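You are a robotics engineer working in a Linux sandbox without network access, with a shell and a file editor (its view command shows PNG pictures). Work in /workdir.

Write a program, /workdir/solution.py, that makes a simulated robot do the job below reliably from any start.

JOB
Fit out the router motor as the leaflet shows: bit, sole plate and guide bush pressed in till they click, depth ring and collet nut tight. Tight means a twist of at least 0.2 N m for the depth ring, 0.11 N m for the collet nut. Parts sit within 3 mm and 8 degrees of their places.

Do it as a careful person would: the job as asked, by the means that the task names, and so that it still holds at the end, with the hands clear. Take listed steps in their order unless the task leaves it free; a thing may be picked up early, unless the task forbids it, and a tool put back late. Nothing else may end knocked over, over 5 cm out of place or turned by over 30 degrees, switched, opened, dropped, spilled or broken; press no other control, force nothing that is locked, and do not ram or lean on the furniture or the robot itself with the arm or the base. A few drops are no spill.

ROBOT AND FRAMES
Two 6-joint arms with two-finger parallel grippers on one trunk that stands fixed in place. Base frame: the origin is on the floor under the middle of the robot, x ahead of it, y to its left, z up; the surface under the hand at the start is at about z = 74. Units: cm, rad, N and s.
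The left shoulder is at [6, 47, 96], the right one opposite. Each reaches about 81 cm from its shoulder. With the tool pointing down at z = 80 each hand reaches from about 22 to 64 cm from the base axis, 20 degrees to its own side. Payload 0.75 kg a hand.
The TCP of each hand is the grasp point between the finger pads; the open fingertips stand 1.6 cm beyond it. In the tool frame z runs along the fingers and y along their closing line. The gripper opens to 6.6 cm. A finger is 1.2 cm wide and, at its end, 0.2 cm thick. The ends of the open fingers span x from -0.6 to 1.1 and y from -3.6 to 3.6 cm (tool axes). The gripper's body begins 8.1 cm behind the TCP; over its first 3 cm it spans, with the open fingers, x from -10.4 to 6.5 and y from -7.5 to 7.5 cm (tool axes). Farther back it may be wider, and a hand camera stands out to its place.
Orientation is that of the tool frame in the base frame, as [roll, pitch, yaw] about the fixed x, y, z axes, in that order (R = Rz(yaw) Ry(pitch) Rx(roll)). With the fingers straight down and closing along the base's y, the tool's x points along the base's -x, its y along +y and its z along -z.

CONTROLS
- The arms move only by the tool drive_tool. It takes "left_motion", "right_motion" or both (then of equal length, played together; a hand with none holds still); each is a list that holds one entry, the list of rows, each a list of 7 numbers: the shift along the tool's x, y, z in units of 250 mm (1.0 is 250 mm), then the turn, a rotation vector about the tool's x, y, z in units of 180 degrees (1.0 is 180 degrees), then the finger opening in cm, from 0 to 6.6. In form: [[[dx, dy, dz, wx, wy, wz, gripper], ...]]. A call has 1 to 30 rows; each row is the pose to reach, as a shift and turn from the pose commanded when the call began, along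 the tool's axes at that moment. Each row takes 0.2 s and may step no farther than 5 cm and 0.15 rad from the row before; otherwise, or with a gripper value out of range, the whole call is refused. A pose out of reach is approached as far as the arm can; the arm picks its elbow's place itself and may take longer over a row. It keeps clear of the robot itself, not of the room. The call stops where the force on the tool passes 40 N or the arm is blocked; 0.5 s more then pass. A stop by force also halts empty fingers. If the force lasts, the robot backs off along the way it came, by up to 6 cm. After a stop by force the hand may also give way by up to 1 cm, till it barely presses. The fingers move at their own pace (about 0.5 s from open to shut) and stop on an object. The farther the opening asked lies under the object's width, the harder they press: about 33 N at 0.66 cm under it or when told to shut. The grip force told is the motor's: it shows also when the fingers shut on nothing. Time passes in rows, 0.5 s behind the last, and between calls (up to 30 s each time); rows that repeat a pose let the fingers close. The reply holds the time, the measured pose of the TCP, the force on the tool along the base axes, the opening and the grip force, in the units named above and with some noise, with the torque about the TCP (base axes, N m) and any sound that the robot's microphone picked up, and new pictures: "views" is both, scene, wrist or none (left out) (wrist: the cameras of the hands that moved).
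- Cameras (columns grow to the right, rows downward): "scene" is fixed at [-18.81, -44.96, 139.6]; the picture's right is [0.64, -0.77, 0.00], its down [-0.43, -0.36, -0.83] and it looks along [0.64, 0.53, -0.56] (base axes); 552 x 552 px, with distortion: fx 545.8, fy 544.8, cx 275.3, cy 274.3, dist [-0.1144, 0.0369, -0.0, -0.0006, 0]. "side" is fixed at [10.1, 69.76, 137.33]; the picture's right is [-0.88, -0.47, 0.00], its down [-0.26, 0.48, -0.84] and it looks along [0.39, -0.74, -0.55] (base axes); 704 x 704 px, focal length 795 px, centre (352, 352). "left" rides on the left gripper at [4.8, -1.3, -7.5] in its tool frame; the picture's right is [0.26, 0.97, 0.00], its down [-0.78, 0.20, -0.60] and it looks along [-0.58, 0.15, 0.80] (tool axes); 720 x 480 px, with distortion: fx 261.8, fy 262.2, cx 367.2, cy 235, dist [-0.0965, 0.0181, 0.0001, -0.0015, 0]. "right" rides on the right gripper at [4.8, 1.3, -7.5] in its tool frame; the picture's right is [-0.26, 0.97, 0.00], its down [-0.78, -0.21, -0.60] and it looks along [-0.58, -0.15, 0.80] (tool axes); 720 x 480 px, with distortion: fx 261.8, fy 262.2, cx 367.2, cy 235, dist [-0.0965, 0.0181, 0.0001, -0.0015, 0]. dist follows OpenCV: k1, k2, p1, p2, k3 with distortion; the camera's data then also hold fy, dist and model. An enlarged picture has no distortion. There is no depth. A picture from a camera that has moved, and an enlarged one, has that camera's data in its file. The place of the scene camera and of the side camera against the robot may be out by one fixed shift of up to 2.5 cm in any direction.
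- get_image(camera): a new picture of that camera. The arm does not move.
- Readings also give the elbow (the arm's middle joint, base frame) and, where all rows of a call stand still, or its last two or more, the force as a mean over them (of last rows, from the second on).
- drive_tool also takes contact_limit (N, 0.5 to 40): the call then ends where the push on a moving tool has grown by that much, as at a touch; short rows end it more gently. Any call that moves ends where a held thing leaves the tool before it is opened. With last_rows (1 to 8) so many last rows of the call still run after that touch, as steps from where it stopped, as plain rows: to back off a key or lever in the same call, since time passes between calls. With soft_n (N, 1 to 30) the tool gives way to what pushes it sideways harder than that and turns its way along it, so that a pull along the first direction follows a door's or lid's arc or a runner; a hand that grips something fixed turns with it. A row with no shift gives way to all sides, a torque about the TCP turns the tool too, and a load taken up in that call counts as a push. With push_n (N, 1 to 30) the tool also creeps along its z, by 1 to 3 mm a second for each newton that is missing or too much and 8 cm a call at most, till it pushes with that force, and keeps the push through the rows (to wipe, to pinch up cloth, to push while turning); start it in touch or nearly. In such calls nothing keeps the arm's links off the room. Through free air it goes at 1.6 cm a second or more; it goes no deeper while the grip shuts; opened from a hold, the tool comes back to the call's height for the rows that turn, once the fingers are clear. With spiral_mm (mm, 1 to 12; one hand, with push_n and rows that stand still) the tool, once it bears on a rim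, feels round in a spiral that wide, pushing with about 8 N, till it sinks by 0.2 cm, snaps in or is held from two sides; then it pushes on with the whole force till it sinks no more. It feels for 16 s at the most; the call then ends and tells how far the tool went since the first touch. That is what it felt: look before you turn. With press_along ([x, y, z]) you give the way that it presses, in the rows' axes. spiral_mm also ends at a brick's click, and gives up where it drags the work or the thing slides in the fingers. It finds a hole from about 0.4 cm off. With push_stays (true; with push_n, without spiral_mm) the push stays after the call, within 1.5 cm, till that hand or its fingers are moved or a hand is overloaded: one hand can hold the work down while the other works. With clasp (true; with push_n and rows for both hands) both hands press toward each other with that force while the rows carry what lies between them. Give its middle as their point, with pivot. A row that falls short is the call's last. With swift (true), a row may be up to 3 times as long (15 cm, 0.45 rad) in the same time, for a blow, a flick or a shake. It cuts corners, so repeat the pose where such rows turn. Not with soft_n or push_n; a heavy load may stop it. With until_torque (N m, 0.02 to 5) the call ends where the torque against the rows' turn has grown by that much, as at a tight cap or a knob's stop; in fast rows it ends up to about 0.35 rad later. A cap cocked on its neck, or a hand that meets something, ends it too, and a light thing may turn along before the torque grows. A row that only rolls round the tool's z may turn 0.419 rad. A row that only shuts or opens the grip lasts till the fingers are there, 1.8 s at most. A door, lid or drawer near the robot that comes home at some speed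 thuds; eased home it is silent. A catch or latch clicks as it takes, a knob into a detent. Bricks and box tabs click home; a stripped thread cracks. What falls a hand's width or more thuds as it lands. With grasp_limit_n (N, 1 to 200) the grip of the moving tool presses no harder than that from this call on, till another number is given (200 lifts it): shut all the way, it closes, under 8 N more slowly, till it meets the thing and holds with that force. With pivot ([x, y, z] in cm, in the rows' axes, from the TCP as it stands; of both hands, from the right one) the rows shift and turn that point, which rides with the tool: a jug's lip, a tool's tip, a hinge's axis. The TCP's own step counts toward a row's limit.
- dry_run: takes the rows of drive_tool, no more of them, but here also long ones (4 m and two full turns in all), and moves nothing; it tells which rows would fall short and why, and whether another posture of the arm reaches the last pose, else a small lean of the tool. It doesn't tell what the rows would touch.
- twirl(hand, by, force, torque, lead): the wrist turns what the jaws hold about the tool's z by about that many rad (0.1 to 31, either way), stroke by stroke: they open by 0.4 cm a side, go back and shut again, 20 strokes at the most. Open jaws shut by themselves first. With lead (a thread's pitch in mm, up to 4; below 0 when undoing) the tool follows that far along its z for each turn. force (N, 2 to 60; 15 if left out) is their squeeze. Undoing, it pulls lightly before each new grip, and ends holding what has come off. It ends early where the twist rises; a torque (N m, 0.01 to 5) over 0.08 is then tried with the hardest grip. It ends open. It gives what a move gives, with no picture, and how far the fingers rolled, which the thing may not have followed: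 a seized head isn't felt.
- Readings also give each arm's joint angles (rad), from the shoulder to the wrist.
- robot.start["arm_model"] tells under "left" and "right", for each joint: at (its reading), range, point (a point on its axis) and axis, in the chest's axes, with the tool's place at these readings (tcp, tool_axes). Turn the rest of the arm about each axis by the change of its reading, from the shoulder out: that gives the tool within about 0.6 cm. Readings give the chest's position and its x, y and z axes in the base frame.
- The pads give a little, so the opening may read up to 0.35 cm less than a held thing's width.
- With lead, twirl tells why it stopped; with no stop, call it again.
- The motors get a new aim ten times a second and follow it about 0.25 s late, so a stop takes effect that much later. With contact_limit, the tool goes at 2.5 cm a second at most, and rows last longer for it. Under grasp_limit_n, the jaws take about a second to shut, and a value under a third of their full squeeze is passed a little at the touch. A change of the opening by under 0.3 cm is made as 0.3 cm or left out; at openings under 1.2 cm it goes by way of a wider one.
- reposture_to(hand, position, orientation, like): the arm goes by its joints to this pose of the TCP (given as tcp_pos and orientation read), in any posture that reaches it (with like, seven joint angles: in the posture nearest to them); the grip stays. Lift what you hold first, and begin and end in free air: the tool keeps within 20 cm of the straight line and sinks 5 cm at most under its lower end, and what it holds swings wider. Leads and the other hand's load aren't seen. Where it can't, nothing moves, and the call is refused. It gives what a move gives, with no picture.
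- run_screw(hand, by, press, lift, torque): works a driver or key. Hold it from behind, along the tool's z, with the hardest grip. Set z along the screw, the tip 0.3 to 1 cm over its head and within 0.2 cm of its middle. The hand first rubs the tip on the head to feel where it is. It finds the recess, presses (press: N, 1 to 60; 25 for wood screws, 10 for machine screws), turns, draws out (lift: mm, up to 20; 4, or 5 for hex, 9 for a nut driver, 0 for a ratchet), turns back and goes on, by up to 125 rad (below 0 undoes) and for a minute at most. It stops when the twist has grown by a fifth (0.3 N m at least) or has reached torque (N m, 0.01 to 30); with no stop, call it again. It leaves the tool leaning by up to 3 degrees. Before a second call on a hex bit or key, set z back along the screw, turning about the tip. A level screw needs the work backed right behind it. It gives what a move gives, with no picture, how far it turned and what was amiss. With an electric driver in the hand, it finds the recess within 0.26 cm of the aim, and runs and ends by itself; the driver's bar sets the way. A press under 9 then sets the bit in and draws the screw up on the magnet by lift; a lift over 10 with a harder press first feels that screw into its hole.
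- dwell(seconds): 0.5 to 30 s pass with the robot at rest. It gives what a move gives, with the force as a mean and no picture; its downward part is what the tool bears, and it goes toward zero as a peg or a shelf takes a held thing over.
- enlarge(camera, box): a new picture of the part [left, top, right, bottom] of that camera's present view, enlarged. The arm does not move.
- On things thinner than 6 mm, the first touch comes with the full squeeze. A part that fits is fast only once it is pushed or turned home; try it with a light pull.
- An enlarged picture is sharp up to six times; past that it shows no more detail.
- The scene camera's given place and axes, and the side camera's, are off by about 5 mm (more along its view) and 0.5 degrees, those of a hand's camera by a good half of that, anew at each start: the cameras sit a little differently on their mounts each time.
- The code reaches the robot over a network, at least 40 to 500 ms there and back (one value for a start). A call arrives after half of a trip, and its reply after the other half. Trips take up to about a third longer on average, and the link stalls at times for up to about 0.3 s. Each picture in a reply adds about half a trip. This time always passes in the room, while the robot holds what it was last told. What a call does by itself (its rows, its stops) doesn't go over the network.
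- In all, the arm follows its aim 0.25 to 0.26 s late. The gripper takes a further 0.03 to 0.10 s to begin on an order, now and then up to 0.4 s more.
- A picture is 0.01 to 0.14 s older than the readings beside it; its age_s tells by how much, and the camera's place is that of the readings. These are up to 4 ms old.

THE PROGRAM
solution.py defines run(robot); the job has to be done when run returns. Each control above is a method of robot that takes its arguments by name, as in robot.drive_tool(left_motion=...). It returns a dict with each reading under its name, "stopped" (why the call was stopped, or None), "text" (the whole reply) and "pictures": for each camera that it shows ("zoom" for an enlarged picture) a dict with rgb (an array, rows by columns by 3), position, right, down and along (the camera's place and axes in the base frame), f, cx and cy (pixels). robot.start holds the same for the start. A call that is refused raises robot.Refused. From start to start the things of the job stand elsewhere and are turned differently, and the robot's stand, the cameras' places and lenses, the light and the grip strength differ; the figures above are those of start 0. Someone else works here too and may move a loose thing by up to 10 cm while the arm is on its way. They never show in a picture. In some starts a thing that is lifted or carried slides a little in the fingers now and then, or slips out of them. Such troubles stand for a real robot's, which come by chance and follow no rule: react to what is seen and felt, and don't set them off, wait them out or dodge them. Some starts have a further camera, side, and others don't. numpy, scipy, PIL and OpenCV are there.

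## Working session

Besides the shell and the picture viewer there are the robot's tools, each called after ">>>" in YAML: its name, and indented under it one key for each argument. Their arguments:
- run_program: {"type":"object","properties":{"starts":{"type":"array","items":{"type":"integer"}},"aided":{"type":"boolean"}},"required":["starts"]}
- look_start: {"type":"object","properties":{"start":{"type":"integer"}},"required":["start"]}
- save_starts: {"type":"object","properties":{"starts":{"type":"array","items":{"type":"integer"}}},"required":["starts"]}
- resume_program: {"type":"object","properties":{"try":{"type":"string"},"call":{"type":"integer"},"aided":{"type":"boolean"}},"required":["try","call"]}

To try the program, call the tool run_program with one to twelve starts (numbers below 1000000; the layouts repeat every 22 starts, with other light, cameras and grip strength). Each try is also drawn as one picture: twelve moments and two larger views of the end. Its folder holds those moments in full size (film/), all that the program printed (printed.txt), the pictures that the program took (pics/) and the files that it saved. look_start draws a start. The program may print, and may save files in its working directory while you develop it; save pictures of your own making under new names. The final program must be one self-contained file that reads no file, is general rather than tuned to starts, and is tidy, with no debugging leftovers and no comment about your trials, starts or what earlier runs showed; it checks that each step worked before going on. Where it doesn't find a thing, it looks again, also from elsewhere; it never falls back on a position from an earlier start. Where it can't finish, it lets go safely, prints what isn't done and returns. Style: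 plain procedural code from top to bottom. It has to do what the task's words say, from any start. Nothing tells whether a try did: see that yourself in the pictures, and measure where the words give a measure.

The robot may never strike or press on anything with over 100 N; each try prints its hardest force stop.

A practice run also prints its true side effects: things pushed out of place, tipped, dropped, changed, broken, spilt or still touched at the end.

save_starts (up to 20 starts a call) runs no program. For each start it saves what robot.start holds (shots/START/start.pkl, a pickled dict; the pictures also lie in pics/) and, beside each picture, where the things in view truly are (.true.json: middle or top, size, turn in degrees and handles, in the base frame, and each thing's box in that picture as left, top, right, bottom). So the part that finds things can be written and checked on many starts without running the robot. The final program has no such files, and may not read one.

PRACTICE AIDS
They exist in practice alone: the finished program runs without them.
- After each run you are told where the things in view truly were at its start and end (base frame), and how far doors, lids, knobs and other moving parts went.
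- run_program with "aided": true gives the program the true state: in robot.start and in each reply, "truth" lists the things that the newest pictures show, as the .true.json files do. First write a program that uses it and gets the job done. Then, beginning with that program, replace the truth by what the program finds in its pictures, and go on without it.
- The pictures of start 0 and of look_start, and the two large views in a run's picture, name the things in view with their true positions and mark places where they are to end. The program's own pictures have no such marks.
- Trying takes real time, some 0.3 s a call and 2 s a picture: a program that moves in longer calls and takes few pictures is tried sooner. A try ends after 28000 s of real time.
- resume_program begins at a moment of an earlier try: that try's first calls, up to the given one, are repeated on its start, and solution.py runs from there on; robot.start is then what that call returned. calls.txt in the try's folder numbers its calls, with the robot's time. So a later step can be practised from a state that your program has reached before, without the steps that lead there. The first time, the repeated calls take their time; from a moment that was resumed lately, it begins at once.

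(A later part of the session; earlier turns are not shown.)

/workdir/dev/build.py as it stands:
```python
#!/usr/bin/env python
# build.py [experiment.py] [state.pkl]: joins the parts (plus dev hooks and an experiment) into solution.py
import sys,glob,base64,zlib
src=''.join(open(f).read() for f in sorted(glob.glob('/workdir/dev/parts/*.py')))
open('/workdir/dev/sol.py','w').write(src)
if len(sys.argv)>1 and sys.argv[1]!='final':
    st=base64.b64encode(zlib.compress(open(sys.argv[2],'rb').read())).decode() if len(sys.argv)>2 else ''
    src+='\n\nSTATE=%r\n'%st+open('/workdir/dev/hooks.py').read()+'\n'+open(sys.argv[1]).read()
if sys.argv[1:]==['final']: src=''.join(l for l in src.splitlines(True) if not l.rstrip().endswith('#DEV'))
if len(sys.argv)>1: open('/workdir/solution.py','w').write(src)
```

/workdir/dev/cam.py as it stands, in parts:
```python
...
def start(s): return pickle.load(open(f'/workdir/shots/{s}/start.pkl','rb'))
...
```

>>> run_program:
  starts: [168,169,173,176]
  aided: true

```text
start 168: the program ran to its end; ended at 1097 s after 550 calls; force stops 0; side effects: none; picture: runs/053_start168/film.png
truly, at the start (base frame, cm): collet middle [35.2, -6.8, 75.3], turned 59.0 degrees; router base middle [34.5, 17.6, 78.8], turned -104.0 degrees; chip shield middle [47.6, -22.7, 76.9], turned 26.0 degrees; depth ring middle [30.4, 28.8, 74.7], turned 107.0 degrees; collet nut middle [28.8, 3.0, 75.1], turned -142.0 degrees; template bit middle [45.4, -18.2, 77.6], turned -64.0 degrees; sole plate middle [43.9, 32.0, 75.8], turned -55.0 degrees; guide bush middle [32.7, -16.2, 74.7], turned -141.0 degrees; sole rest middle [43.9, 32.0, 74.7], turned -55.0 degrees; collet block middle [45.4, -18.2, 74.9], turned -64.0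 degrees; leaflet middle [66.8, 8.9, 87.3], turned -95.0 degrees
truly, at the end (base frame, cm): collet middle [51.0, 10.9, 76.4], turned 123.0 degrees; router base middle [31.4, 10.6, 78.8], turned -102.0 degrees; chip shield middle [38.4, -21.8, 74.1], turned 90.0 degrees; depth ring middle [30.4, 28.8, 74.7], turned 107.0 degrees; collet nut middle [29.4, -10.8, 75.3], turned -147.0 degrees; template bit middle [45.4, -18.2, 77.6], turned -64.0 degrees; sole plate middle [43.9, 32.0, 75.8], turned -55.0 degrees; guide bush middle [41.6, 18.4, 74.7], turned -26.0 degrees; collet block middle [45.4, -18.2, 74.9], turned -64.0 degrees; sole rest middle [43.9, 32.0, 74.7], turned -55.0 degrees; leaflet middle [66.8, 8.9, 87.3], turned -95.0 degrees; scrap tray middle [49.0, -64.5, 75.2], turned -90.0 degrees
truly, parts that move: door lever turns from 0 (shut) to 40 (open) degrees: -0 at the start, -0 to -0 on the way, -0 at the end
bush left at ([50.7, 11.2, 76.5], 0) rounds 1 left ([51.0, 11.2, 80.4], 2) real 253 s
nut left at ([46.1, -15.6, 76.9], 0) rounds 1 right ([46.1, -15.6, 80.7], 0) real 220 s
collet left at ([51.0, 10.9, 76.4], 90) rounds 3 None ([51.0, 10.9, 76.4], 90) real 585 s
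shield no way

start 169: the program ran to its end; ended at 679 s after 383 calls; force stops 0; side effects: none; picture: runs/053_start169/film.png
truly, at the start (base frame, cm): collet middle [47.5, 21.3, 75.3], turned -10.0 degrees; router base middle [33.5, 45.2, 78.8], turned -138.0 degrees; chip shield middle [43.2, -19.4, 76.9], turned 17.0 degrees; depth ring middle [37.4, 26.7, 74.7], turned -124.0 degrees; collet nut middle [49.5, 25.5, 75.1], turned -55.0 degrees; template bit middle [41.7, -14.6, 77.6], turned -73.0 degrees; sole plate middle [49.6, 38.5, 75.8], turned -123.0 degrees; guide bush middle [30.5, -8.0, 74.7], turned 112.0 degrees; collet block middle [41.7, -14.6, 74.9], turned -73.0 degrees; sole rest middle [49.6, 38.5, 74.7], turned -123.0 degrees; leaflet middle [63.5, 8.5, 87.3], turned -92.0 degrees
truly, at the end (base frame, cm): collet middle [40.1, -0.2, 74.6], turned -126.0 degrees; router base middle [33.5, 45.2, 78.8], turned -138.0 degrees; chip shield middle [39.2, -25.9, 74.1], turned -40.0 degrees; depth ring middle [37.4, 26.7, 74.7], turned -124.0 degrees; collet nut middle [33.7, -19.9, 75.1], turned 96.0 degrees; template bit middle [41.6, -14.7, 77.6], turned -73.0 degrees; sole plate middle [49.6, 38.5, 75.8], turned -123.0 degrees; guide bush middle [41.5, 20.1, 74.7], turned -39.0 degrees; collet block middle [41.6, -14.7, 74.9], turned -73.0 degrees; scrap tray middle [44.0, -59.5, 75.2], turned -90.0 degrees; sole rest middle [49.6, 38.5, 74.7], turned -123.0 degrees; leaflet middle [63.5, 8.5, 87.3], turned -92.0 degrees
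truly, parts that move: door lever turns from 0 (shut) to 40 (open) degrees: -0 at the start, -0 to -0 on the way, -0 at the end
bush left at ([38.6, 16.3, 76.5], 0) rounds 1 left ([38.9, 16.3, 80.6], 1) real 267 s
nut left at ([40.4, -10.9, 76.9], 0) rounds 1 right ([40.4, -10.7, 80.7], 0) real 208 s
collet no way
shield no way

start 173: the program ran to its end; ended at 902 s after 561 calls; force stops 0; side effects: none; picture: runs/053_start173/film.png
truly, at the start (base frame, cm): collet middle [32.1, -22.9, 75.3], turned 15.0 degrees; router base middle [38.3, 20.6, 78.8], turned -102.0 degrees; chip shield middle [51.7, -32.4, 76.9], turned 8.0 degrees; depth ring middle [32.3, -11.1, 74.7], turned -160.0 degrees; collet nut middle [36.7, 8.6, 75.1], turned 33.0 degrees; template bit middle [51.0, -27.5, 77.6], turned -82.0 degrees; sole plate middle [58.6, 25.4, 75.8], turned -89.0 degrees; guide bush middle [35.5, 3.0, 74.7], turned 74.0 degrees; collet block middle [51.0, -27.5, 74.9], turned -82.0 degrees
truly, at the end (base frame, cm): collet middle [42.2, -25.5, 74.6], turned 173.0 degrees; router base middle [38.3, 20.6, 78.8], turned -102.0 degrees; chip shield middle [34.2, -21.4, 74.1], turned -9.0 degrees; depth ring middle [32.3, -11.1, 74.7], turned -160.0 degrees; collet nut middle [39.7, 12.6, 75.1], turned -29.0 degrees; template bit middle [50.9, -27.5, 77.6], turned -83.0 degrees; sole plate middle [58.6, 25.4, 75.8], turned -89.0 degrees; guide bush middle [40.0, -19.3, 74.7], turned 151.0 degrees; sole rest middle [58.6, 25.4, 74.7], turned -89.0 degrees; collet block middle [50.9, -27.5, 74.9], turned -83.0 degrees; leaflet middle [69.1, -11.0, 87.3], turned -89.0 degrees
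truly, parts that move: door lever turns from 0 (shut) to 40 (open) degrees: -0 at the start, -0 to -0 on the way, -0 at the end
bush left at ([50.2, -21.7, 76.5], 0) rounds 1 right ([50.2, -21.6, 80.2], 1) real 205 s
nut left at ([48.0, -21.8, 76.9], 0) rounds 1 right ([48.1, -21.6, 81.0], 1) real 196 s
collet left at ([50.9, -20.4, 76.4], 90) rounds 1 right ([51.1, -20.2, 80.4], 90) real 229 s
shield no way

start 176: the program ran to its end; ended at 1453 s after 688 calls; force stops 0; side effects: none; picture: runs/053_start176/film.png
truly, at the start (base frame, cm): collet middle [40.4, -30.8, 75.3], turned -179.0 degrees; router base middle [31.2, 23.5, 78.8], turned 74.0 degrees; chip shield middle [47.0, -24.8, 76.9], turned -3.0 degrees; depth ring middle [32.5, -0.5, 74.7], turned 117.0 degrees; collet nut middle [33.2, -14.2, 75.1], turned -5.0 degrees; template bit middle [47.2, -19.7, 77.6], turned -93.0 degrees; sole plate middle [47.4, 30.1, 75.8], turned -51.0 degrees; guide bush middle [31.4, -26.1, 74.7], turned -121.0 degrees; sole rest middle [47.4, 30.1, 74.7], turned -51.0 degrees; collet block middle [47.2, -19.7, 74.9], turned -93.0 degrees; leaflet middle [67.1, 4.9, 87.3], turned -96.0 degrees
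truly, at the end (base frame, cm): collet middle [38.2, -18.2, 75.3], turned -120.0 degrees; router base middle [31.2, 23.5, 78.8], turned 74.0 degrees; chip shield middle [35.1, -26.2, 74.1], turned -20.0 degrees; depth ring middle [32.5, -0.5, 74.7], turned 117.0 degrees; collet nut middle [36.3, -12.5, 75.3], turned 38.0 degrees; template bit middle [47.2, -19.7, 77.6], turned -93.0 degrees; sole plate middle [47.4, 30.1, 75.8], turned -51.0 degrees; guide bush middle [43.8, -8.0, 77.2], turned 156.0 degrees; collet block middle [47.2, -19.7, 74.9], turned -93.0 degrees; sole rest middle [47.4, 30.1, 74.7], turned -51.0 degrees; leaflet middle [67.1, 4.9, 87.3], turned -96.0 degrees
truly, parts that move: door lever turns from 0 (shut) to 40 (open) degrees: -0 at the start, -0 to -0 on the way, -0 at the end
bush left at ([43.8, -8.0, 77.2], 46) rounds 3 None ([43.8, -8.0, 77.2], 46) real 668 s
nut left at ([39.1, -19.6, 75.3], 90) rounds 1 right ([39.1, -19.4, 79.4], 89) real 283 s
collet left at ([49.1, -16.1, 77.1], 0) rounds 1 right ([49.0, -16.1, 81.1], 0) real 419 s
shield no way
```

```bash
cd /workdir/runs && for s in 168 169 173 176; do echo == $s; grep -h "PLAN\|inspect\|gripped\|LOST\|!!" 053_start$s/log.txt | cut -c1-110 | sed 's/  */ /g; s/^\[\([0-9]*\) t=[0-9]*\]/\1/; s/\(gripped [0-9.]*\).*/\1/; s/^[0-9]* inspect [a-z]* \[\] \([0-9.]*\) \[ *\([-0-9]*\)[.0-9]* \([-0-9]*\)[.0-9]* \([-0-9.]*\) .*/i\1@\2,\3,\4/' | tr '\n' ';' ; echo; done
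```

```text
== 168
73 PLAN bush ('left', 'tilt 50', '');88 gripped 1.58;i0.46@47,30,73.74;i0.34@26,4,75.17;i0.23@25,-1,75.17;i0.36@29,30,75.17;i0.81@51,10,75.54;158 PLAN bush ('left', 'tilt 35', '');175 gripped 1.55;199 PLAN nut ('right', 'tilt 45', '');213 gripped 2.52;i0.38@25,54,75.05;i0.34@75,31,75.05;i0.34@76,54,75.05;i0.21@75,-22,75.05;i0.44@48,5,89.37;i0.44@47,-15,76.85;i0.79@46,-15,75.54;285 PLAN nut ('right', 'tilt 35', '');299 gripped 2.57;305 !! drive_tool ['stopped in row 6 (right hand): the held thing left the tool; the commanded pose is;306 PLAN collet ('left', 'tilt 45', '');319 gripped 1.08;i0.75@30,-11,75.05;i0.79@46,27,74.34;376 PLAN collet None;i0.75@30,-11,75.05;i0.40@25,55,74.34;i0.40@24,4,74.34;i0.19@28,4,74.34;i0.39@24,7,74.34;i0.50@48,2,91.17;i0.71@50,9,76.14;443 PLAN collet None;i0.76@30,-11,75.05;i0.40@25,55,74.34;i0.28@42,34,73.74;i0.30@77,-25,74.34;i0.33@78,54,74.34;i0.48@47,4,91.17;i0.72@50,9,76.14;505 PLAN collet None;508 PLAN shield ('right', 'tilt 30', '');526 gripped 0.18;
== 169
74 PLAN bush ('left', 'tilt 35', '');88 gripped 1.58;i0.17@31,48,75.25;i0.27@19,0,75.25;i0.19@21,4,75.25;i0.25@20,-2,75.34;i0.83@39,16,75.62;160 PLAN bush ('left', 'tilt 35', '');176 gripped 1.55;200 PLAN nut ('left', 'tilt 40', '');216 gripped 2.60;i0.48@42,20,76.02;i0.27@71,33,75.13;i0.18@71,-50,75.13;i0.35@49,43,75.13;i0.42@44,9,89.45;i0.78@40,-10,75.62;286 PLAN nut ('right', 'tilt 45', '');301 gripped 2.60;323 PLAN collet ('left', 'tilt 40', '');340 gripped 1.05;344 !! drive_tool ['heard: thud', 'stopped in row 26 (left hand): the held thing left the tool; the co;345 PLAN shield ('right', 'tilt 45', '');359 gripped 0.19;
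== 173
74 PLAN bush ('right', 'tilt 35', '');90 gripped 0.00;i0.77@33,1,73.8;136 PLAN bush ('right', 'tilt 45', '');153 gripped 1.54;i0.50@57,21,75.11;i0.34@60,21,75.23;i0.22@75,-35,75.23;i0.15@74,-50,75.23;i0.78@50,-22,75.6;216 PLAN bush ('right', 'tilt 40', '');230 gripped 1.57;256 PLAN nut ('right', 'tilt 50', '');270 gripped 2.59;i0.28@76,-36,75.11;i0.27@74,-35,75.11;i0.29@50,1,75.11;i0.40@59,28,75.11;i0.40@46,-6,89.43;i0.80@48,-22,75.6;339 PLAN nut ('right', 'tilt 45', '');353 gripped 2.51;392 PLAN collet ('right', 'tilt 35', '');407 gripped 1.08;i0.00@57,21,74.4;i0.21@39,15,74.4;i0.00@59,28,74.4;i0.47@78,-32,74.4;i0.53@48,-6,91.23;i0.80@51,-22,76.2;477 PLAN collet ('right', 'tilt 60', '');496 gripped 1.05;525 PLAN shield ('right', 'tilt 20', '');539 gripped 0.19;
== 176
73 PLAN bush ('right', 'tilt 35', '');i0.77@35,-32,73.85;120 PLAN bush ('right', 'tilt 35', '');134 gripped 1.60;i0.28@23,29,75.28;i0.24@23,-36,75.28;i0.40@23,28,75.28;i0.23@23,-39,75.28;i0.55@43,-7,77.08;i0.44@48,4,77.08;209 PLAN bush False;i0.32@24,-11,75.28;i0.31@24,-8,75.28;i0.25@25,-14,75.28;i0.41@22,33,75.28;i0.54@43,-7,77.08;i0.41@48,4,77.08;277 PLAN bush False;i0.46@50,29,75.33;i0.23@25,50,75.28;i0.22@26,7,75.28;i0.20@26,4,75.28;i0.40@48,4,77.08;i0.44@47,4,77.08;340 PLAN bush False;343 PLAN nut ('left', 'tilt 45', '');358 gripped 2.62;i0.40@39,-20,75.28;i0.23@23,-37,75.28;i0.40@23,28,75.28;i0.27@23,29,75.28;i0.54@43,-7,77.08;i0.37@52,5,77.08;i0.69@38,-19,75.16;435 PLAN nut ('right', 'tilt 75', '');449 gripped 2.62;479 PLAN collet ('right', 'tilt 35', '');494 gripped 1.06;i0.72@37,-13,75.16;i0.30@24,-3,75.28;i0.23@24,-6,75.28;i0.32@24,-9,75.28;i0.31@22,33,75.28;i0.37@52,5,77.08;i0.54@43,-7,77.08;i0.33@24,-19,74.45;i0.33@25,-14,74.45;i0.33@24,-16,74.45;i0.23@23,-7,74.45;i0.42@46,-0,91.28;i0.71@49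,-15,75.65;608 PLAN collet ('right', 'tilt 50', '');626 gripped 1.06;653 PLAN shield ('right', 'tilt 40', '');667 gripped 0.19;
```

```bash
cd /workdir/dev && python build.py final && cp ../solution.py final_054.py && rm -rf parts_054 && cp -r parts parts_054 && diff final_050.py final_054.py
```

```text
1079a1080,1086
> def ledges():
>     """Places on top of the block and of the motor's jig."""
>     x, side = grid(range(-4, 5, 2), (1, -1))
>     places = [things["block"] @ shift(*grid((-2, 0, 2), range(-6, 7, 2)), 1.8)] if "block" in things else []
>     return np.vstack(places + [fitted["motor"] @ shift(x, side * y, z) for y, z in ((7, 1.8), (4.7, 3.6))])
> 
> 
1086c1093,1094
<     places = likely_places(fills, name, ([LAID_OUT[name]] if name in LAID_OUT else []) + FALLEN[name], 9)
---
>     postures = ([LAID_OUT[name]] if name in LAID_OUT else []) + FALLEN[name]
>     usual = likely_places(fills, name, postures, 9)
1088,1095c1096,1102
<         places.insert(0, [things["block"] @ IN_BLOCK[name]])
<         places += [things["block"] @ shift(0, y, 1.8) @ headed(name, FALLEN[name][:1]) for y in (0, -3, 3, -6, 6)]
<     ranks = [0.01 * order - match(views, name, poses, STANDING)[0] for order, poses in enumerate(places)]
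<     places = [places[order] for order in np.argsort(ranks)[:4]]
<     if name in PARTS and PARTS[name].on in fitted:
<         places.append([seat_of(name)])
<     for poses in places:
<         yield recognise(close_views(robot, apply(poses[0], SHAPES[name].middle), SHAPES[name].size + 1.5), name, poses)
---
>         usual.insert(0, [things["block"] @ IN_BLOCK[name]])
>     seated = [[seat_of(name)]] if name in PARTS and PARTS[name].on in fitted else []
>     raised = [ledge @ headed(name, postures) for ledge in ledges()] if SHAPES[name].size < 4.5 else []
>     for places, count in ((usual, 4), (seated, 1), (raised, 2)):
>         ranks = [0.1 * order / len(places) - match(views, name, poses, STANDING)[0] for order, poses in enumerate(places)]
>         for poses in (places[order] for order in np.argsort(ranks)[:count]):
>             yield recognise(close_views(robot, apply(poses[0], SHAPES[name].middle), SHAPES[name].size + 1.5), name, poses)
1162a1170
> RIGHTED = {"bit": [], "bush": [np.eye(4), tipped("bush", Y, 40)]}    # the postures in which a part stands up when let go, if not just upright
1173a1182,1186
> def landed(pose, height):
>     """The pose in which a part comes to rest on a level at that height, when it is let go."""
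>     return shift(*spot(pose)[:2], height) if 0.1 < lean_of(pose) < 0.8 else pose
> 
> 
1247,1248c1260,1263
<     for posture in [np.eye(4)] * (name != "bit") + [posture for posture in FALLEN[name] if abs(posture[2, 2]) < 0.6]:
<         grips = grip_sets(name, posture)[0]
---
>     righted = RIGHTED.get(name, [np.eye(4)])
>     for posture in righted + [posture for posture in FALLEN[name] if abs(posture[2, 2]) < 0.6]:
>         lying = landed(posture, 0)
>         grips = grip_sets(name, lying)[0]
1252,1254c1267,1269
<             if not upright(posture) and name not in IN_BLOCK:
<                 later = {hand: np.minimum(fits[hand], 4 + picking(hand, name, place @ headed(name, [np.eye(4)]), grips)[0].min(0)) for hand in HANDS}
<             onward = np.min([picking(hand, name, poses, grips)[0] + later[hand] for hand in HANDS], (0, 2))
---
>             if not upright(lying) and name not in IN_BLOCK:
>                 later = {hand: np.minimum(fits[hand], 4 + picking(hand, name, place @ headed(name, righted), grips)[0].min(0)) for hand in HANDS}
>             onward = np.min([picking(hand, name, place @ headed(name, [lying]), grips)[0] + later[hand] for hand in HANDS], (0, 2))
1368c1383
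<     things[name] = shift(*(spot(tool_at(hand) @ held) - spot(place))[:2]) @ place
---
>     things[name] = shift(*(spot(tool_at(hand) @ held) - spot(place))[:2]) @ landed(place, bench_height())
```

>>> run_program:
  starts: [179,180,181,182,183,184,185,186,187,188,189,190]

```text
start 179: the program ran to its end; ended at 1553 s after 1064 calls; force stops 0; side effects: none; picture: runs/054_start179/film.png
truly, at the start (base frame, cm): collet middle [35.2, -27.9, 75.3], turned 80.0 degrees; router base middle [33.4, 6.1, 78.8], turned 153.0 degrees; chip shield middle [50.6, -26.1, 76.9], turned 10.0 degrees; depth ring middle [49.1, 15.4, 74.7], turned -33.0 degrees; collet nut middle [63.6, -34.6, 75.1], turned -97.0 degrees; template bit middle [49.7, -21.1, 77.6], turned -80.0 degrees; sole plate middle [48.4, 31.1, 75.8], turned -75.0 degrees; guide bush middle [37.7, -21.3, 74.7], turned 123.0 degrees; collet block middle [49.7, -21.1, 74.9], turned -80.0 degrees
truly, at the end (base frame, cm): collet middle [47.5, -0.9, 90.1], turned 14.0 degrees; router base middle [47.5, -1.0, 88.7], turned -89.0 degrees; chip shield middle [45.0, -1.1, 90.5], turned 90.0 degrees; depth ring middle [47.5, -1.0, 83.2], turned -117.0 degrees; collet nut middle [47.5, -1.0, 90.7], turned -44.0 degrees; template bit middle [47.5, -1.0, 92.0], turned -106.0 degrees; sole plate middle [47.5, -1.0, 93.4], turned -90.0 degrees; guide bush middle [47.5, -1.0, 94.0], turned 179.0 degrees; sole rest middle [48.4, 31.1, 74.7], turned -75.0 degrees; collet block middle [49.7, -21.1, 74.9], turned -80.0 degrees
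truly, parts that move: door lever turns from 0 (shut) to 40 (open) degrees: -0 at the start, -0 to -0 on the way, -0 at the end
The router is fitted out.

start 180: the program ran to its end; ended at 1322 s after 966 calls; force stops 0; side effects: none; picture: runs/054_start180/film.png
truly, at the start (base frame, cm): collet middle [32.3, -4.1, 75.3], turned 22.0 degrees; router base middle [34.1, 25.1, 78.8], turned 76.0 degrees; chip shield middle [45.0, -26.0, 76.9], turned 0.0 degrees; depth ring middle [30.3, 10.0, 74.7], turned -145.0 degrees; collet nut middle [31.8, -16.5, 75.1], turned -152.0 degrees; template bit middle [45.0, -21.0, 77.6], turned -90.0 degrees; sole plate middle [47.9, 31.8, 75.8], turned -77.0 degrees; guide bush middle [34.9, -23.5, 74.7], turned -173.0 degrees; collet block middle [45.0, -21.0, 74.9], turned -90.0 degrees; leaflet middle [61.2, 3.7, 87.3], turned -93.0 degrees; sole rest middle [47.9, 31.8, 74.7], turned -77.0 degrees
truly, at the end (base frame, cm): collet middle [42.5, -1.0, 90.1], turned -56.0 degrees; router base middle [42.5, -1.0, 88.7], turned -90.0 degrees; chip shield middle [40.0, -0.9, 90.5], turned 90.0 degrees; depth ring middle [42.5, -1.0, 83.2], turned -160.0 degrees; collet nut middle [42.5, -1.0, 90.7], turned -173.0 degrees; template bit middle [42.5, -1.0, 92.0], turned -80.0 degrees; sole plate middle [42.5, -1.0, 93.4], turned -90.0 degrees; guide bush middle [42.5, -1.0, 94.0], turned -139.0 degrees; sole rest middle [47.9, 31.8, 74.7], turned -77.0 degrees; collet block middle [45.0, -21.0, 74.9], turned -90.0 degrees
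truly, parts that move: door lever turns from 0 (shut) to 40 (open) degrees: -0 at the start, -0 to -0 on the way, -0 at the end
The router is fitted out.

start 181: the program ran to its end; ended at 1324 s after 1047 calls; force stops 0; side effects: none; picture: runs/054_start181/film.png
truly, at the start (base frame, cm): collet middle [56.5, 18.9, 75.3], turned 56.0 degrees; router base middle [46.1, 20.0, 78.8], turned 178.0 degrees; chip shield middle [44.5, -18.6, 76.9], turned 2.0 degrees; depth ring middle [40.3, 33.7, 74.7], turned -45.0 degrees; collet nut middle [49.6, -32.7, 75.1], turned -170.0 degrees; template bit middle [44.3, -13.6, 77.6], turned -88.0 degrees; sole plate middle [50.9, 32.5, 75.8], turned -88.0 degrees; guide bush middle [37.8, 12.7, 74.7], turned -35.0 degrees; collet block middle [44.3, -13.6, 74.9], turned -88.0 degrees; sole rest middle [50.9, 32.5, 74.7], turned -88.0 degrees; leaflet middle [70.7, 1.7, 87.3], turned -90.0 degrees
truly, at the end (base frame, cm): collet middle [52.5, 4.0, 90.1], turned 127.0 degrees; router base middle [52.6, 4.0, 88.7], turned -89.0 degrees; chip shield middle [50.1, 3.9, 90.5], turned 92.0 degrees; depth ring middle [52.5, 4.0, 83.2], turned -35.0 degrees; collet nut middle [52.5, 4.0, 90.7], turned -83.0 degrees; template bit middle [52.5, 4.0, 92.0], turned -10.0 degrees; sole plate middle [52.6, 4.0, 93.4], turned -89.0 degrees; guide bush middle [52.6, 4.0, 94.0], turned -1.0 degrees; sole rest middle [50.9, 32.5, 74.7], turned -88.0 degrees; collet block middle [44.2, -13.5, 74.9], turned -88.0 degrees
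The router is fitted out.

start 182: the program ran to its end; ended at 1367 s after 1011 calls; force stops 0; side effects: none; picture: runs/054_start182/film.png
truly, at the start (base frame, cm): collet middle [31.1, -6.9, 75.3], turned -8.0 degrees; router base middle [33.1, 4.9, 78.8], turned 106.0 degrees; chip shield middle [45.4, -24.6, 76.9], turned -5.0 degrees; depth ring middle [37.3, 23.9, 74.7], turned 120.0 degrees; collet nut middle [32.9, -25.2, 75.1], turned -7.0 degrees; template bit middle [45.9, -19.6, 77.6], turned -95.0 degrees; sole plate middle [49.7, 18.7, 75.8], turned -58.0 degrees; guide bush middle [35.6, -31.4, 74.7], turned -75.0 degrees; collet block middle [45.9, -19.6, 74.9], turned -95.0 degrees; sole rest middle [49.7, 18.7, 74.7], turned -58.0 degrees
truly, at the end (base frame, cm): collet middle [47.5, -1.0, 90.1], turned -105.0 degrees; router base middle [47.5, -0.9, 88.7], turned -90.0 degrees; chip shield middle [45.1, -0.9, 90.5], turned 90.0 degrees; depth ring middle [47.5, -1.0, 83.2], turned 148.0 degrees; collet nut middle [47.5, -1.0, 90.7], turned -60.0 degrees; template bit middle [47.5, -1.0, 92.0], turned -60.0 degrees; sole plate middle [47.5, -0.9, 93.4], turned -91.0 degrees; guide bush middle [47.5, -0.9, 94.0], turned -106.0 degrees; collet block middle [45.8, -19.6, 74.9], turned -95.0 degrees; sole rest middle [49.7, 18.7, 74.7], turned -58.0 degrees
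The router is fitted out.

start 183: the program ran to its end; ended at 1350 s after 1018 calls; force stops 0; side effects: none; picture: runs/054_start183/film.png
truly, at the start (base frame, cm): collet middle [43.8, -16.3, 75.3], turned -72.0 degrees; router base middle [46.1, 21.6, 78.8], turned 108.0 degrees; chip shield middle [55.2, -16.8, 76.9], turned -7.0 degrees; depth ring middle [56.2, 27.1, 74.7], turned -124.0 degrees; collet nut middle [46.3, -8.5, 75.1], turned -41.0 degrees; template bit middle [55.8, -11.8, 77.6], turned -97.0 degrees; sole plate middle [55.5, 40.8, 75.8], turned -85.0 degrees; guide bush middle [42.6, 9.2, 74.7], turned -171.0 degrees; collet block middle [55.8, -11.8, 74.9], turned -97.0 degrees
truly, at the end (base frame, cm): collet middle [52.5, 9.0, 90.1], turned -124.0 degrees; router base middle [52.5, 9.0, 88.7], turned -90.0 degrees; chip shield middle [50.0, 9.0, 90.5], turned 90.0 degrees; depth ring middle [52.5, 9.0, 83.2], turned -119.0 degrees; collet nut middle [52.5, 9.0, 90.7], turned -26.0 degrees; template bit middle [52.5, 9.1, 92.0], turned -39.0 degrees; sole plate middle [52.5, 9.0, 93.4], turned -90.0 degrees; guide bush middle [52.5, 9.0, 94.0], turned 170.0 degrees; sole rest middle [55.5, 40.8, 74.7], turned -85.0 degrees
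The router is fitted out.

start 184: the program ran to its end; ended at 1469 s after 1107 calls; force stops 0; side effects: none; picture: runs/054_start184/film.png
truly, at the start (base frame, cm): collet middle [46.6, 20.5, 75.3], turned 38.0 degrees; router base middle [34.9, -10.4, 78.8], turned -104.0 degrees; chip shield middle [45.4, -13.6, 76.9], turned 5.0 degrees; depth ring middle [37.0, 24.7, 74.7], turned -4.0 degrees; collet nut middle [29.9, 12.9, 75.1], turned -121.0 degrees; template bit middle [44.9, -8.6, 77.6], turned -85.0 degrees; sole plate middle [44.6, 36.5, 75.8], turned -100.0 degrees; guide bush middle [26.0, -1.6, 74.7], turned 62.0 degrees; collet block middle [44.9, -8.6, 74.9], turned -85.0 degrees; sole rest middle [44.6, 36.5, 74.7], turned -100.0 degrees; leaflet middle [63.0, 12.8, 87.3], turned -92.0 degrees
truly, at the end (base frame, cm): collet middle [42.5, 9.0, 90.1], turned 149.0 degrees; router base middle [42.5, 9.1, 88.7], turned -91.0 degrees; chip shield middle [40.0, 9.1, 90.5], turned 89.0 degrees; depth ring middle [42.5, 9.0, 83.2], turned -45.0 degrees; collet nut middle [42.5, 9.0, 90.7], turned 157.0 degrees; template bit middle [42.5, 9.1, 92.0], turned -92.0 degrees; sole plate middle [42.5, 9.1, 93.4], turned -90.0 degrees; guide bush middle [42.5, 9.1, 94.0], turned 98.0 degrees; sole rest middle [44.6, 36.5, 74.7], turned -100.0 degrees; collet block middle [44.8, -8.5, 74.9], turned -85.0 degrees; scrap tray middle [44.0, -59.5, 75.2], turned -90.0 degrees
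The router is fitted out.

start 185: the program ran to its end; ended at 1359 s after 1010 calls; force stops 0; side effects: none; picture: runs/054_start185/film.png
truly, at the start (base frame, cm): collet middle [30.7, -27.4, 75.3], turned -98.0 degrees; router base middle [45.0, 14.9, 78.8], turned -98.0 degrees; chip shield middle [45.0, -26.9, 76.9], turned 13.0 degrees; depth ring middle [35.5, 13.7, 74.7], turned -8.0 degrees; collet nut middle [31.6, 2.4, 75.1], turned 39.0 degrees; template bit middle [43.9, -22.0, 77.6], turned -77.0 degrees; sole plate middle [31.0, 26.8, 75.8], turned -53.0 degrees; guide bush middle [35.1, -20.2, 74.7], turned 106.0 degrees; collet block middle [43.9, -22.0, 74.9], turned -77.0 degrees; sole rest middle [31.0, 26.8, 74.7], turned -53.0 degrees; leaflet middle [61.1, -7.8, 87.3], turned -90.0 degrees
truly, at the end (base frame, cm): router base middle [42.5, -0.9, 88.7], turned -90.0 degrees; chip shield middle [40.0, -1.0, 90.5], turned 90.0 degrees; depth ring middle [42.5, -1.0, 83.2], turned -107.0 degrees; collet nut middle [42.5, -1.0, 90.7], turned 100.0 degrees; template bit middle [42.6, -1.0, 92.0], turned -140.0 degrees; sole plate middle [42.5, -0.9, 93.4], turned -90.0 degrees; guide bush middle [42.5, -0.9, 94.0], turned 130.0 degrees; sole rest middle [31.0, 26.8, 74.7], turned -53.0 degrees; collet block middle [43.8, -22.0, 74.9], turned -78.0 degrees
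The router is fitted out.

start 186: the program ran to its end; ended at 1325 s after 981 calls; force stops 0; side effects: none; picture: runs/054_start186/film.png
truly, at the start (base frame, cm): collet middle [38.2, 9.2, 75.3], turned 19.0 degrees; router base middle [37.0, -0.4, 78.8], turned -61.0 degrees; chip shield middle [48.8, -24.8, 76.9], turned -21.0 degrees; depth ring middle [41.2, 18.4, 74.7], turned -178.0 degrees; collet nut middle [50.6, 15.7, 75.1], turned 24.0 degrees; template bit middle [50.6, -20.1, 77.6], turned -111.0 degrees; sole plate middle [46.9, 30.3, 75.8], turned -109.0 degrees; guide bush middle [40.3, -14.2, 74.7], turned -138.0 degrees; sole rest middle [46.9, 30.3, 74.7], turned -109.0 degrees; collet block middle [50.6, -20.1, 74.9], turned -111.0 degrees
truly, at the end (base frame, cm): collet middle [52.5, 4.0, 90.1], turned -11.0 degrees; router base middle [52.5, 4.0, 88.7], turned -91.0 degrees; chip shield middle [50.0, 4.1, 90.5], turned 89.0 degrees; depth ring middle [52.5, 4.0, 83.2], turned -163.0 degrees; collet nut middle [52.5, 4.0, 90.7], turned 33.0 degrees; template bit middle [52.6, 4.0, 92.0], turned -160.0 degrees; sole plate middle [52.5, 4.0, 93.4], turned -90.0 degrees; guide bush middle [52.5, 4.0, 94.0], turned 159.0 degrees; sole rest middle [46.9, 30.3, 74.7], turned -109.0 degrees; collet block middle [50.5, -20.4, 74.9], turned -110.0 degrees
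The router is fitted out.

start 187: the program ran to its end; ended at 1540 s after 1064 calls; force stops 0; side effects: none; picture: runs/054_start187/film.png
truly, at the start (base frame, cm): collet middle [38.0, -8.1, 75.3], turned -58.0 degrees; router base middle [36.8, -16.6, 78.8], turned -46.0 degrees; chip shield middle [50.8, -26.2, 76.9], turned 1.0 degrees; depth ring middle [41.0, 13.4, 74.7], turned 62.0 degrees; collet nut middle [33.3, -7.4, 75.1], turned 92.0 degrees; template bit middle [50.7, -21.2, 77.6], turned -89.0 degrees; sole plate middle [51.7, 25.1, 75.8], turned -75.0 degrees; guide bush middle [39.2, -28.8, 74.7], turned 57.0 degrees; collet block middle [50.7, -21.2, 74.9], turned -89.0 degrees; sole rest middle [51.7, 25.1, 74.7], turned -75.0 degrees
truly, at the end (base frame, cm): collet middle [47.5, -1.0, 90.1], turned -56.0 degrees; router base middle [47.5, -1.0, 88.7], turned -90.0 degrees; chip shield middle [45.0, -1.0, 90.5], turned 90.0 degrees; depth ring middle [47.5, -1.0, 83.2], turned -53.0 degrees; collet nut middle [47.5, -1.0, 90.7], turned 88.0 degrees; template bit middle [47.5, -1.0, 92.0], turned -110.0 degrees; sole plate middle [47.5, -1.0, 93.4], turned -91.0 degrees; guide bush middle [47.5, -1.0, 94.0], turned 114.0 degrees; sole rest middle [51.7, 25.1, 74.7], turned -75.0 degrees; collet block middle [50.6, -21.2, 74.9], turned -89.0 degrees
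The router is fitted out.

start 188: the program ran to its end; ended at 1596 s after 1145 calls; force stops 0; side effects: none; picture: runs/054_start188/film.png
truly, at the start (base frame, cm): collet middle [48.7, -15.0, 75.3], turned -153.0 degrees; router base middle [42.8, 24.6, 78.8], turned 24.0 degrees; chip shield middle [55.8, -22.2, 76.9], turned 5.0 degrees; depth ring middle [46.2, 13.0, 74.7], turned 113.0 degrees; collet nut middle [46.7, 5.2, 75.1], turned 171.0 degrees; template bit middle [55.4, -17.2, 77.6], turned -85.0 degrees; sole plate middle [59.6, 27.2, 75.8], turned -109.0 degrees; guide bush middle [56.7, -33.5, 74.7], turned -82.0 degrees; collet block middle [55.4, -17.2, 74.9], turned -85.0 degrees; sole rest middle [59.6, 27.2, 74.7], turned -109.0 degrees
truly, at the end (base frame, cm): collet middle [57.5, 4.0, 90.1], turned -62.0 degrees; router base middle [57.5, 4.0, 88.7], turned -91.0 degrees; chip shield middle [55.1, 4.1, 90.5], turned 89.0 degrees; depth ring middle [57.5, 4.0, 83.2], turned 73.0 degrees; collet nut middle [57.5, 4.0, 90.7], turned 61.0 degrees; template bit middle [57.5, 4.0, 92.0], turned -21.0 degrees; sole plate middle [57.5, 4.0, 93.4], turned -91.0 degrees; guide bush middle [57.5, 4.0, 94.0], turned -123.0 degrees; collet block middle [55.4, -17.3, 74.9], turned -85.0 degrees; sole rest middle [59.6, 27.2, 74.7], turned -109.0 degrees
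The router is fitted out.

start 189: the program ran to its end; ended at 1341 s after 1037 calls; force stops 0; side effects: none; picture: runs/054_start189/film.png
truly, at the start (base frame, cm): collet middle [52.3, 12.9, 75.3], turned -55.0 degrees; router base middle [43.4, 20.1, 78.8], turned -21.0 degrees; chip shield middle [52.7, -24.6, 76.9], turned 4.0 degrees; depth ring middle [55.2, 36.2, 74.7], turned 11.0 degrees; collet nut middle [36.8, 5.0, 75.1], turned 156.0 degrees; template bit middle [52.3, -19.6, 77.6], turned -86.0 degrees; sole plate middle [58.8, 22.4, 75.8], turned -60.0 degrees; guide bush middle [37.9, -21.0, 74.7], turned -3.0 degrees; sole rest middle [58.8, 22.4, 74.7], turned -60.0 degrees; collet block middle [52.3, -19.6, 74.9], turned -86.0 degrees
truly, at the end (base frame, cm): collet middle [52.5, 4.0, 90.1], turned 15.0 degrees; router base middle [52.5, 4.0, 88.7], turned -89.0 degrees; chip shield middle [50.0, 4.0, 90.5], turned 91.0 degrees; depth ring middle [52.5, 4.0, 83.2], turned 47.0 degrees; collet nut middle [52.5, 4.0, 90.7], turned 97.0 degrees; template bit middle [52.5, 4.0, 92.0], turned -3.0 degrees; sole plate middle [52.5, 4.0, 93.4], turned -89.0 degrees; guide bush middle [52.5, 4.0, 94.0], turned 88.0 degrees; collet block middle [52.1, -19.7, 74.9], turned -86.0 degrees; sole rest middle [58.8, 22.4, 74.7], turned -60.0 degrees
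The router is fitted out.

start 190: the program ran to its end; ended at 1391 s after 1084 calls; force stops 0; side effects: none; picture: runs/054_start190/film.png
truly, at the start (base frame, cm): collet middle [35.2, -6.8, 75.3], turned 59.0 degrees; router base middle [34.5, 17.6, 78.8], turned -104.0 degrees; chip shield middle [47.6, -22.7, 76.9], turned 26.0 degrees; depth ring middle [30.4, 28.8, 74.7], turned 107.0 degrees; collet nut middle [28.8, 3.0, 75.1], turned -142.0 degrees; template bit middle [45.4, -18.2, 77.6], turned -64.0 degrees; sole plate middle [43.9, 32.0, 75.8], turned -55.0 degrees; guide bush middle [32.7, -16.2, 74.7], turned -141.0 degrees; sole rest middle [43.9, 32.0, 74.7], turned -55.0 degrees; collet block middle [45.4, -18.2, 74.9], turned -64.0 degrees; leaflet middle [66.8, 8.9, 87.3], turned -95.0 degrees
truly, at the end (base frame, cm): collet middle [47.5, 3.9, 90.1], turned 164.0 degrees; router base middle [47.5, 4.0, 88.7], turned -89.0 degrees; chip shield middle [45.1, 3.9, 90.5], turned 91.0 degrees; depth ring middle [47.5, 4.0, 83.2], turned 102.0 degrees; collet nut middle [47.5, 4.0, 90.7], turned 114.0 degrees; template bit middle [47.5, 4.0, 92.0], turned -93.0 degrees; sole plate middle [47.5, 4.0, 93.4], turned -89.0 degrees; guide bush middle [47.5, 4.0, 94.0], turned -42.0 degrees; sole rest middle [43.9, 32.0, 74.7], turned -55.0 degrees; collet block middle [45.4, -18.3, 74.9], turned -64.0 degrees
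truly, parts that move: door lever turns from 0 (shut) to 40 (open) degrees: -0 at the start, -0 to -0 on the way, -0 at the end
The router is fitted out.
```

```bash
cd /workdir/dev && python - <<'E'
import glob,re,json,cv2,numpy as np
for d in sorted(glob.glob('/workdir/runs/054_start*')):
    L=[l.split() for l in open(d+'/calls.txt')]
    s=''.join('e' if l[3]=='enlarge' else 'r' if l[3].startswith('repos') else 'd' for l in L)
    sv=[m.start() for m in re.finditer(r'(?:d{1,3}ee){9,}',s)]
    print(d[-3:],'surveys at',[(k,L[k][1]) for k in sv],'retakes',[m.start() for m in re.finditer('r',s)][2:])
d='/workdir/runs/054_start185'
fs=sorted(glob.glob(d+'/pics/*_zoom.png'),key=lambda f:int(re.findall(r'(\d+)_zoom',f)[0]))
print(len(fs))
sel=fs[58:94]
ims=[]
for f in sel:
    im=cv2.resize(cv2.imread(f)[::-1,::-1],(210,140),interpolation=cv2.INTER_AREA); cv2.putText(im,re.findall(r'(\d+)_zoom',f)[0],(3,14),0,0.5,(0,255,255),1); ims.append(im)
cv2.imwrite('/workdir/dev/sheet185.png',np.vstack([np.hstack(ims[k:k+6]) for k in range(0,36,6)]))
E
```

```text
179 surveys at [(37, '92.5')] retakes [156, 175, 192, 211, 230, 253, 271, 287, 408, 424, 445, 468, 488, 506, 528, 546, 573, 599, 613, 746, 960, 1061]
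180 surveys at [(36, '81.4')] retakes [155, 175, 194, 214, 232, 257, 273, 288, 410, 428, 444, 462, 480, 496, 515, 533, 558, 573, 662, 843, 963]
181 surveys at [(36, '77.2')] retakes [174, 190, 207, 224, 249, 270, 294, 307, 419, 435, 454, 474, 490, 507, 536, 554, 586, 613, 637, 655, 757, 966, 1044]
182 surveys at [(35, '82.1')] retakes [154, 171, 192, 212, 230, 258, 273, 405, 423, 440, 459, 477, 494, 507, 525, 550, 569, 587, 682, 924, 1008]
183 surveys at [(36, '77.0')] retakes [177, 195, 214, 233, 251, 279, 298, 312, 434, 453, 469, 495, 513, 530, 547, 565, 591, 611, 634, 737, 930, 1015]
184 surveys at [(36, '82.7'), (626, '885.2'), (677, '967.8')] retakes [149, 167, 185, 206, 226, 253, 270, 286, 410, 431, 450, 469, 486, 508, 526, 544, 568, 586, 604, 625, 808, 1020, 1104]
185 surveys at [(37, '83.0'), (683, '934.8')] retakes [150, 171, 193, 214, 234, 259, 276, 411, 429, 447, 462, 481, 499, 519, 538, 567, 582, 678, 921, 1007]
186 surveys at [(36, '79.0')] retakes [140, 158, 174, 194, 210, 228, 253, 264, 385, 405, 422, 451, 471, 490, 508, 530, 553, 578, 589, 602, 698, 892, 978]
187 surveys at [(36, '87.5')] retakes [168, 190, 207, 228, 253, 275, 293, 303, 418, 431, 449, 471, 488, 506, 519, 540, 566, 598, 612, 718, 971, 1061]
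188 surveys at [(37, '79.4'), (364, '537.5')] retakes [149, 164, 181, 205, 224, 241, 258, 278, 294, 473, 491, 507, 525, 541, 564, 580, 598, 618, 634, 658, 680, 701, 715, 810, 1041, 1142]
189 surveys at [(36, '80.5')] retakes [157, 175, 193, 211, 227, 246, 270, 282, 413, 430, 454, 471, 489, 506, 530, 548, 568, 595, 615, 637, 749, 939, 1034]
190 surveys at [(36, '84.1'), (787, '1043.8')] retakes [152, 172, 192, 210, 228, 256, 271, 287, 403, 422, 439, 456, 479, 498, 515, 532, 556, 575, 590, 686, 786, 951, 1081]
172
```

View /workdir/dev/sheet185.png

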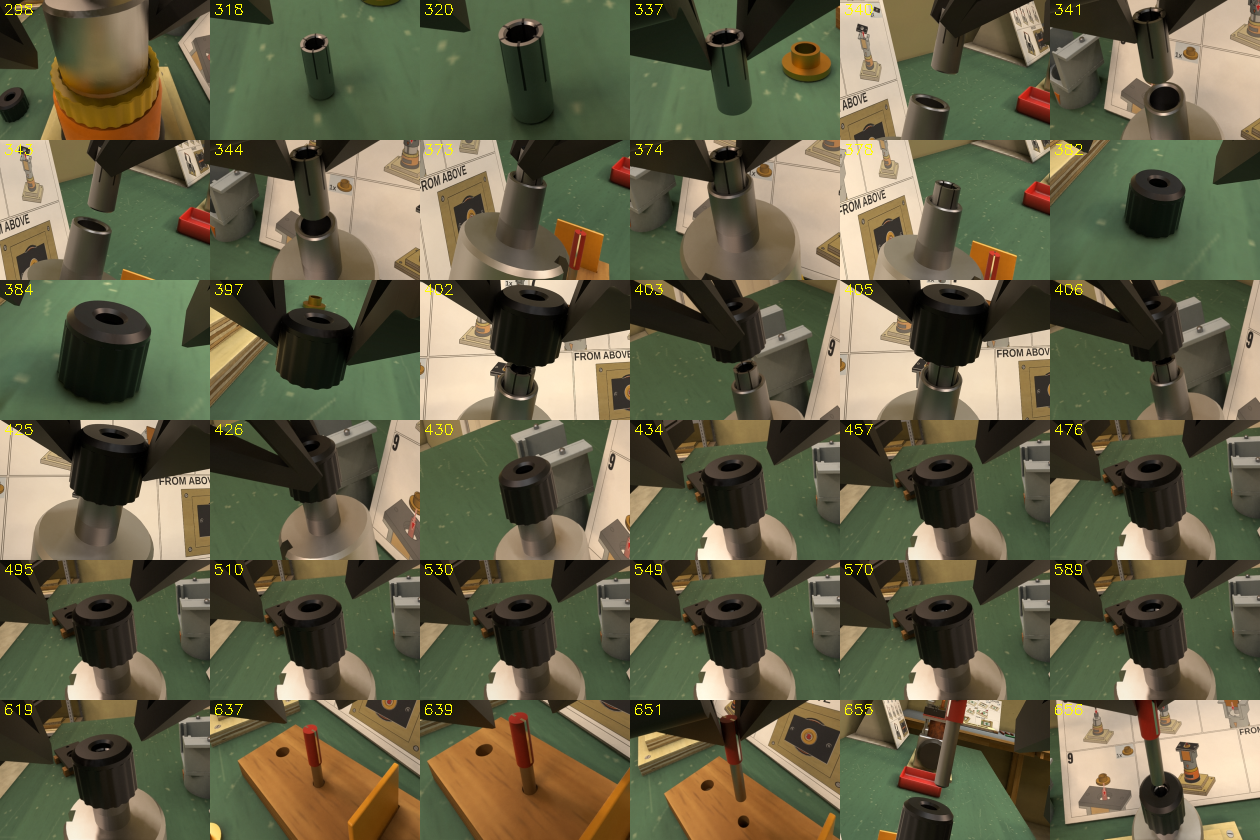

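View /workdir/runs/054_start185/film.png

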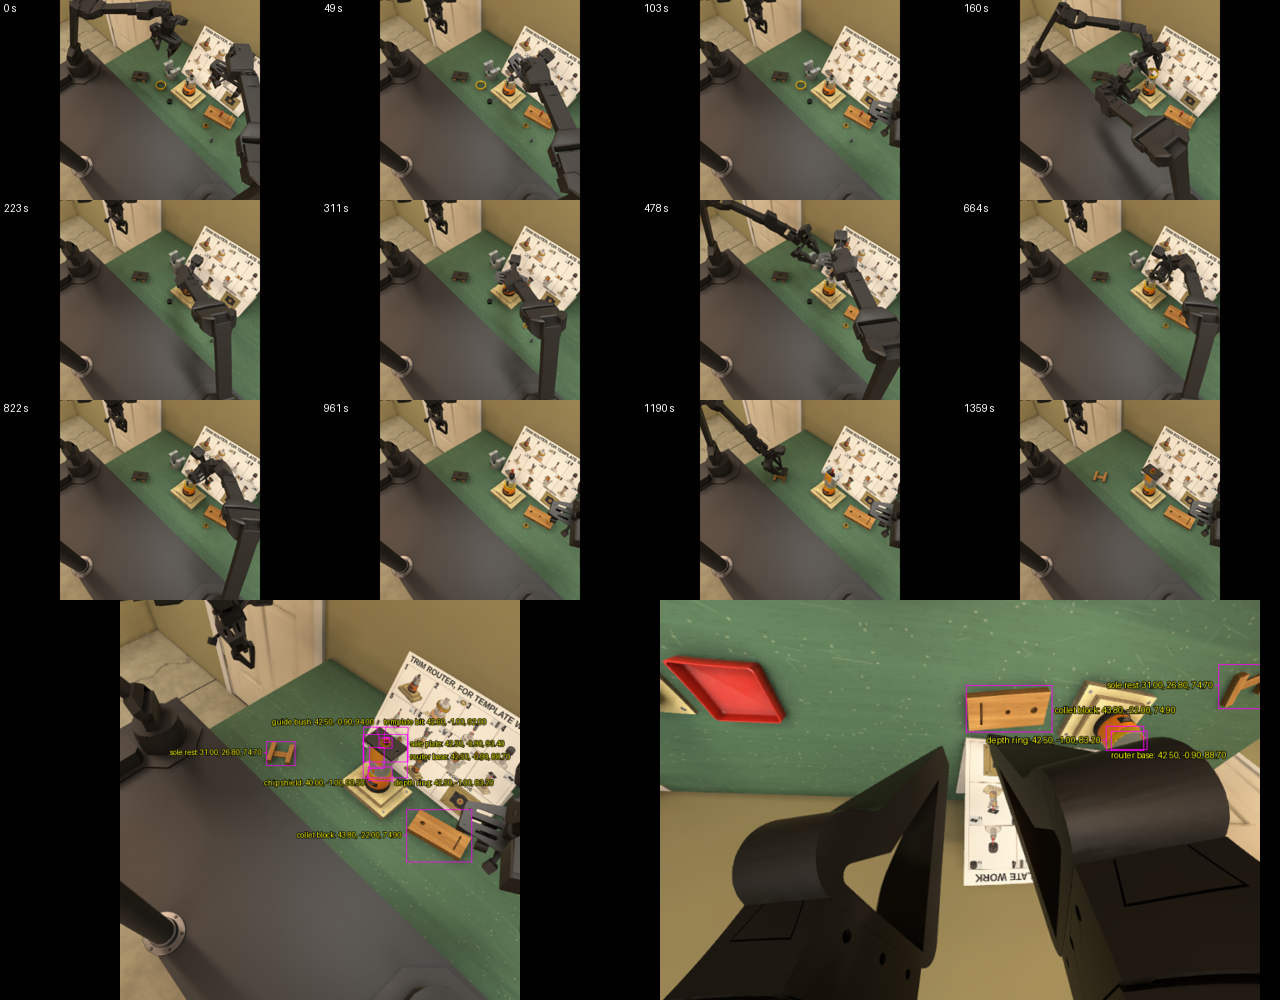

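```bash
cd /workdir/dev && python - <<'E'
import glob,re,json,cv2,numpy as np
rows=[]
for s,calls in ((184,(626,677)),(185,(683,)),(188,(364,)),(190,(787,))):
    d='/workdir/runs/054_start%d'%s
    L=[l.split() for l in open(d+'/calls.txt')]
    fs=sorted(glob.glob(d+'/pics/*_zoom.png'),key=lambda f:int(re.findall(r'(\d+)_zoom',f)[0]))
    en=[k for k,l in enumerate(L) if l[3]=='enlarge']; assert len(en)==len(fs),(len(en),len(fs))
    for c in calls:
        k=sum(e<c for e in en); ims=[]
        for j in list(range(k-4,k))+list(range(k+24,k+27)):
            im=cv2.resize(cv2.imread(fs[j])[::-1,::-1],(195,130),interpolation=cv2.INTER_AREA); cv2.putText(im,'%d:%d%s'%(s,en[j]+1,' after' if j>k else ''),(3,14),0,0.45,(0,255,255),1); ims.append(im)
        rows.append(np.hstack(ims))
cv2.imwrite('/workdir/dev/sheet054.png',np.vstack(rows))
E
ls /workdir/tmp | grep -i leaf; ls /workdir/*.md /workdir/dev/*.md /workdir/*leaf* 2>/dev/null; ls /workdir/runs | head -5
```

```text
003_start0
004_start0
006_start0
007_start0
008_start0
```

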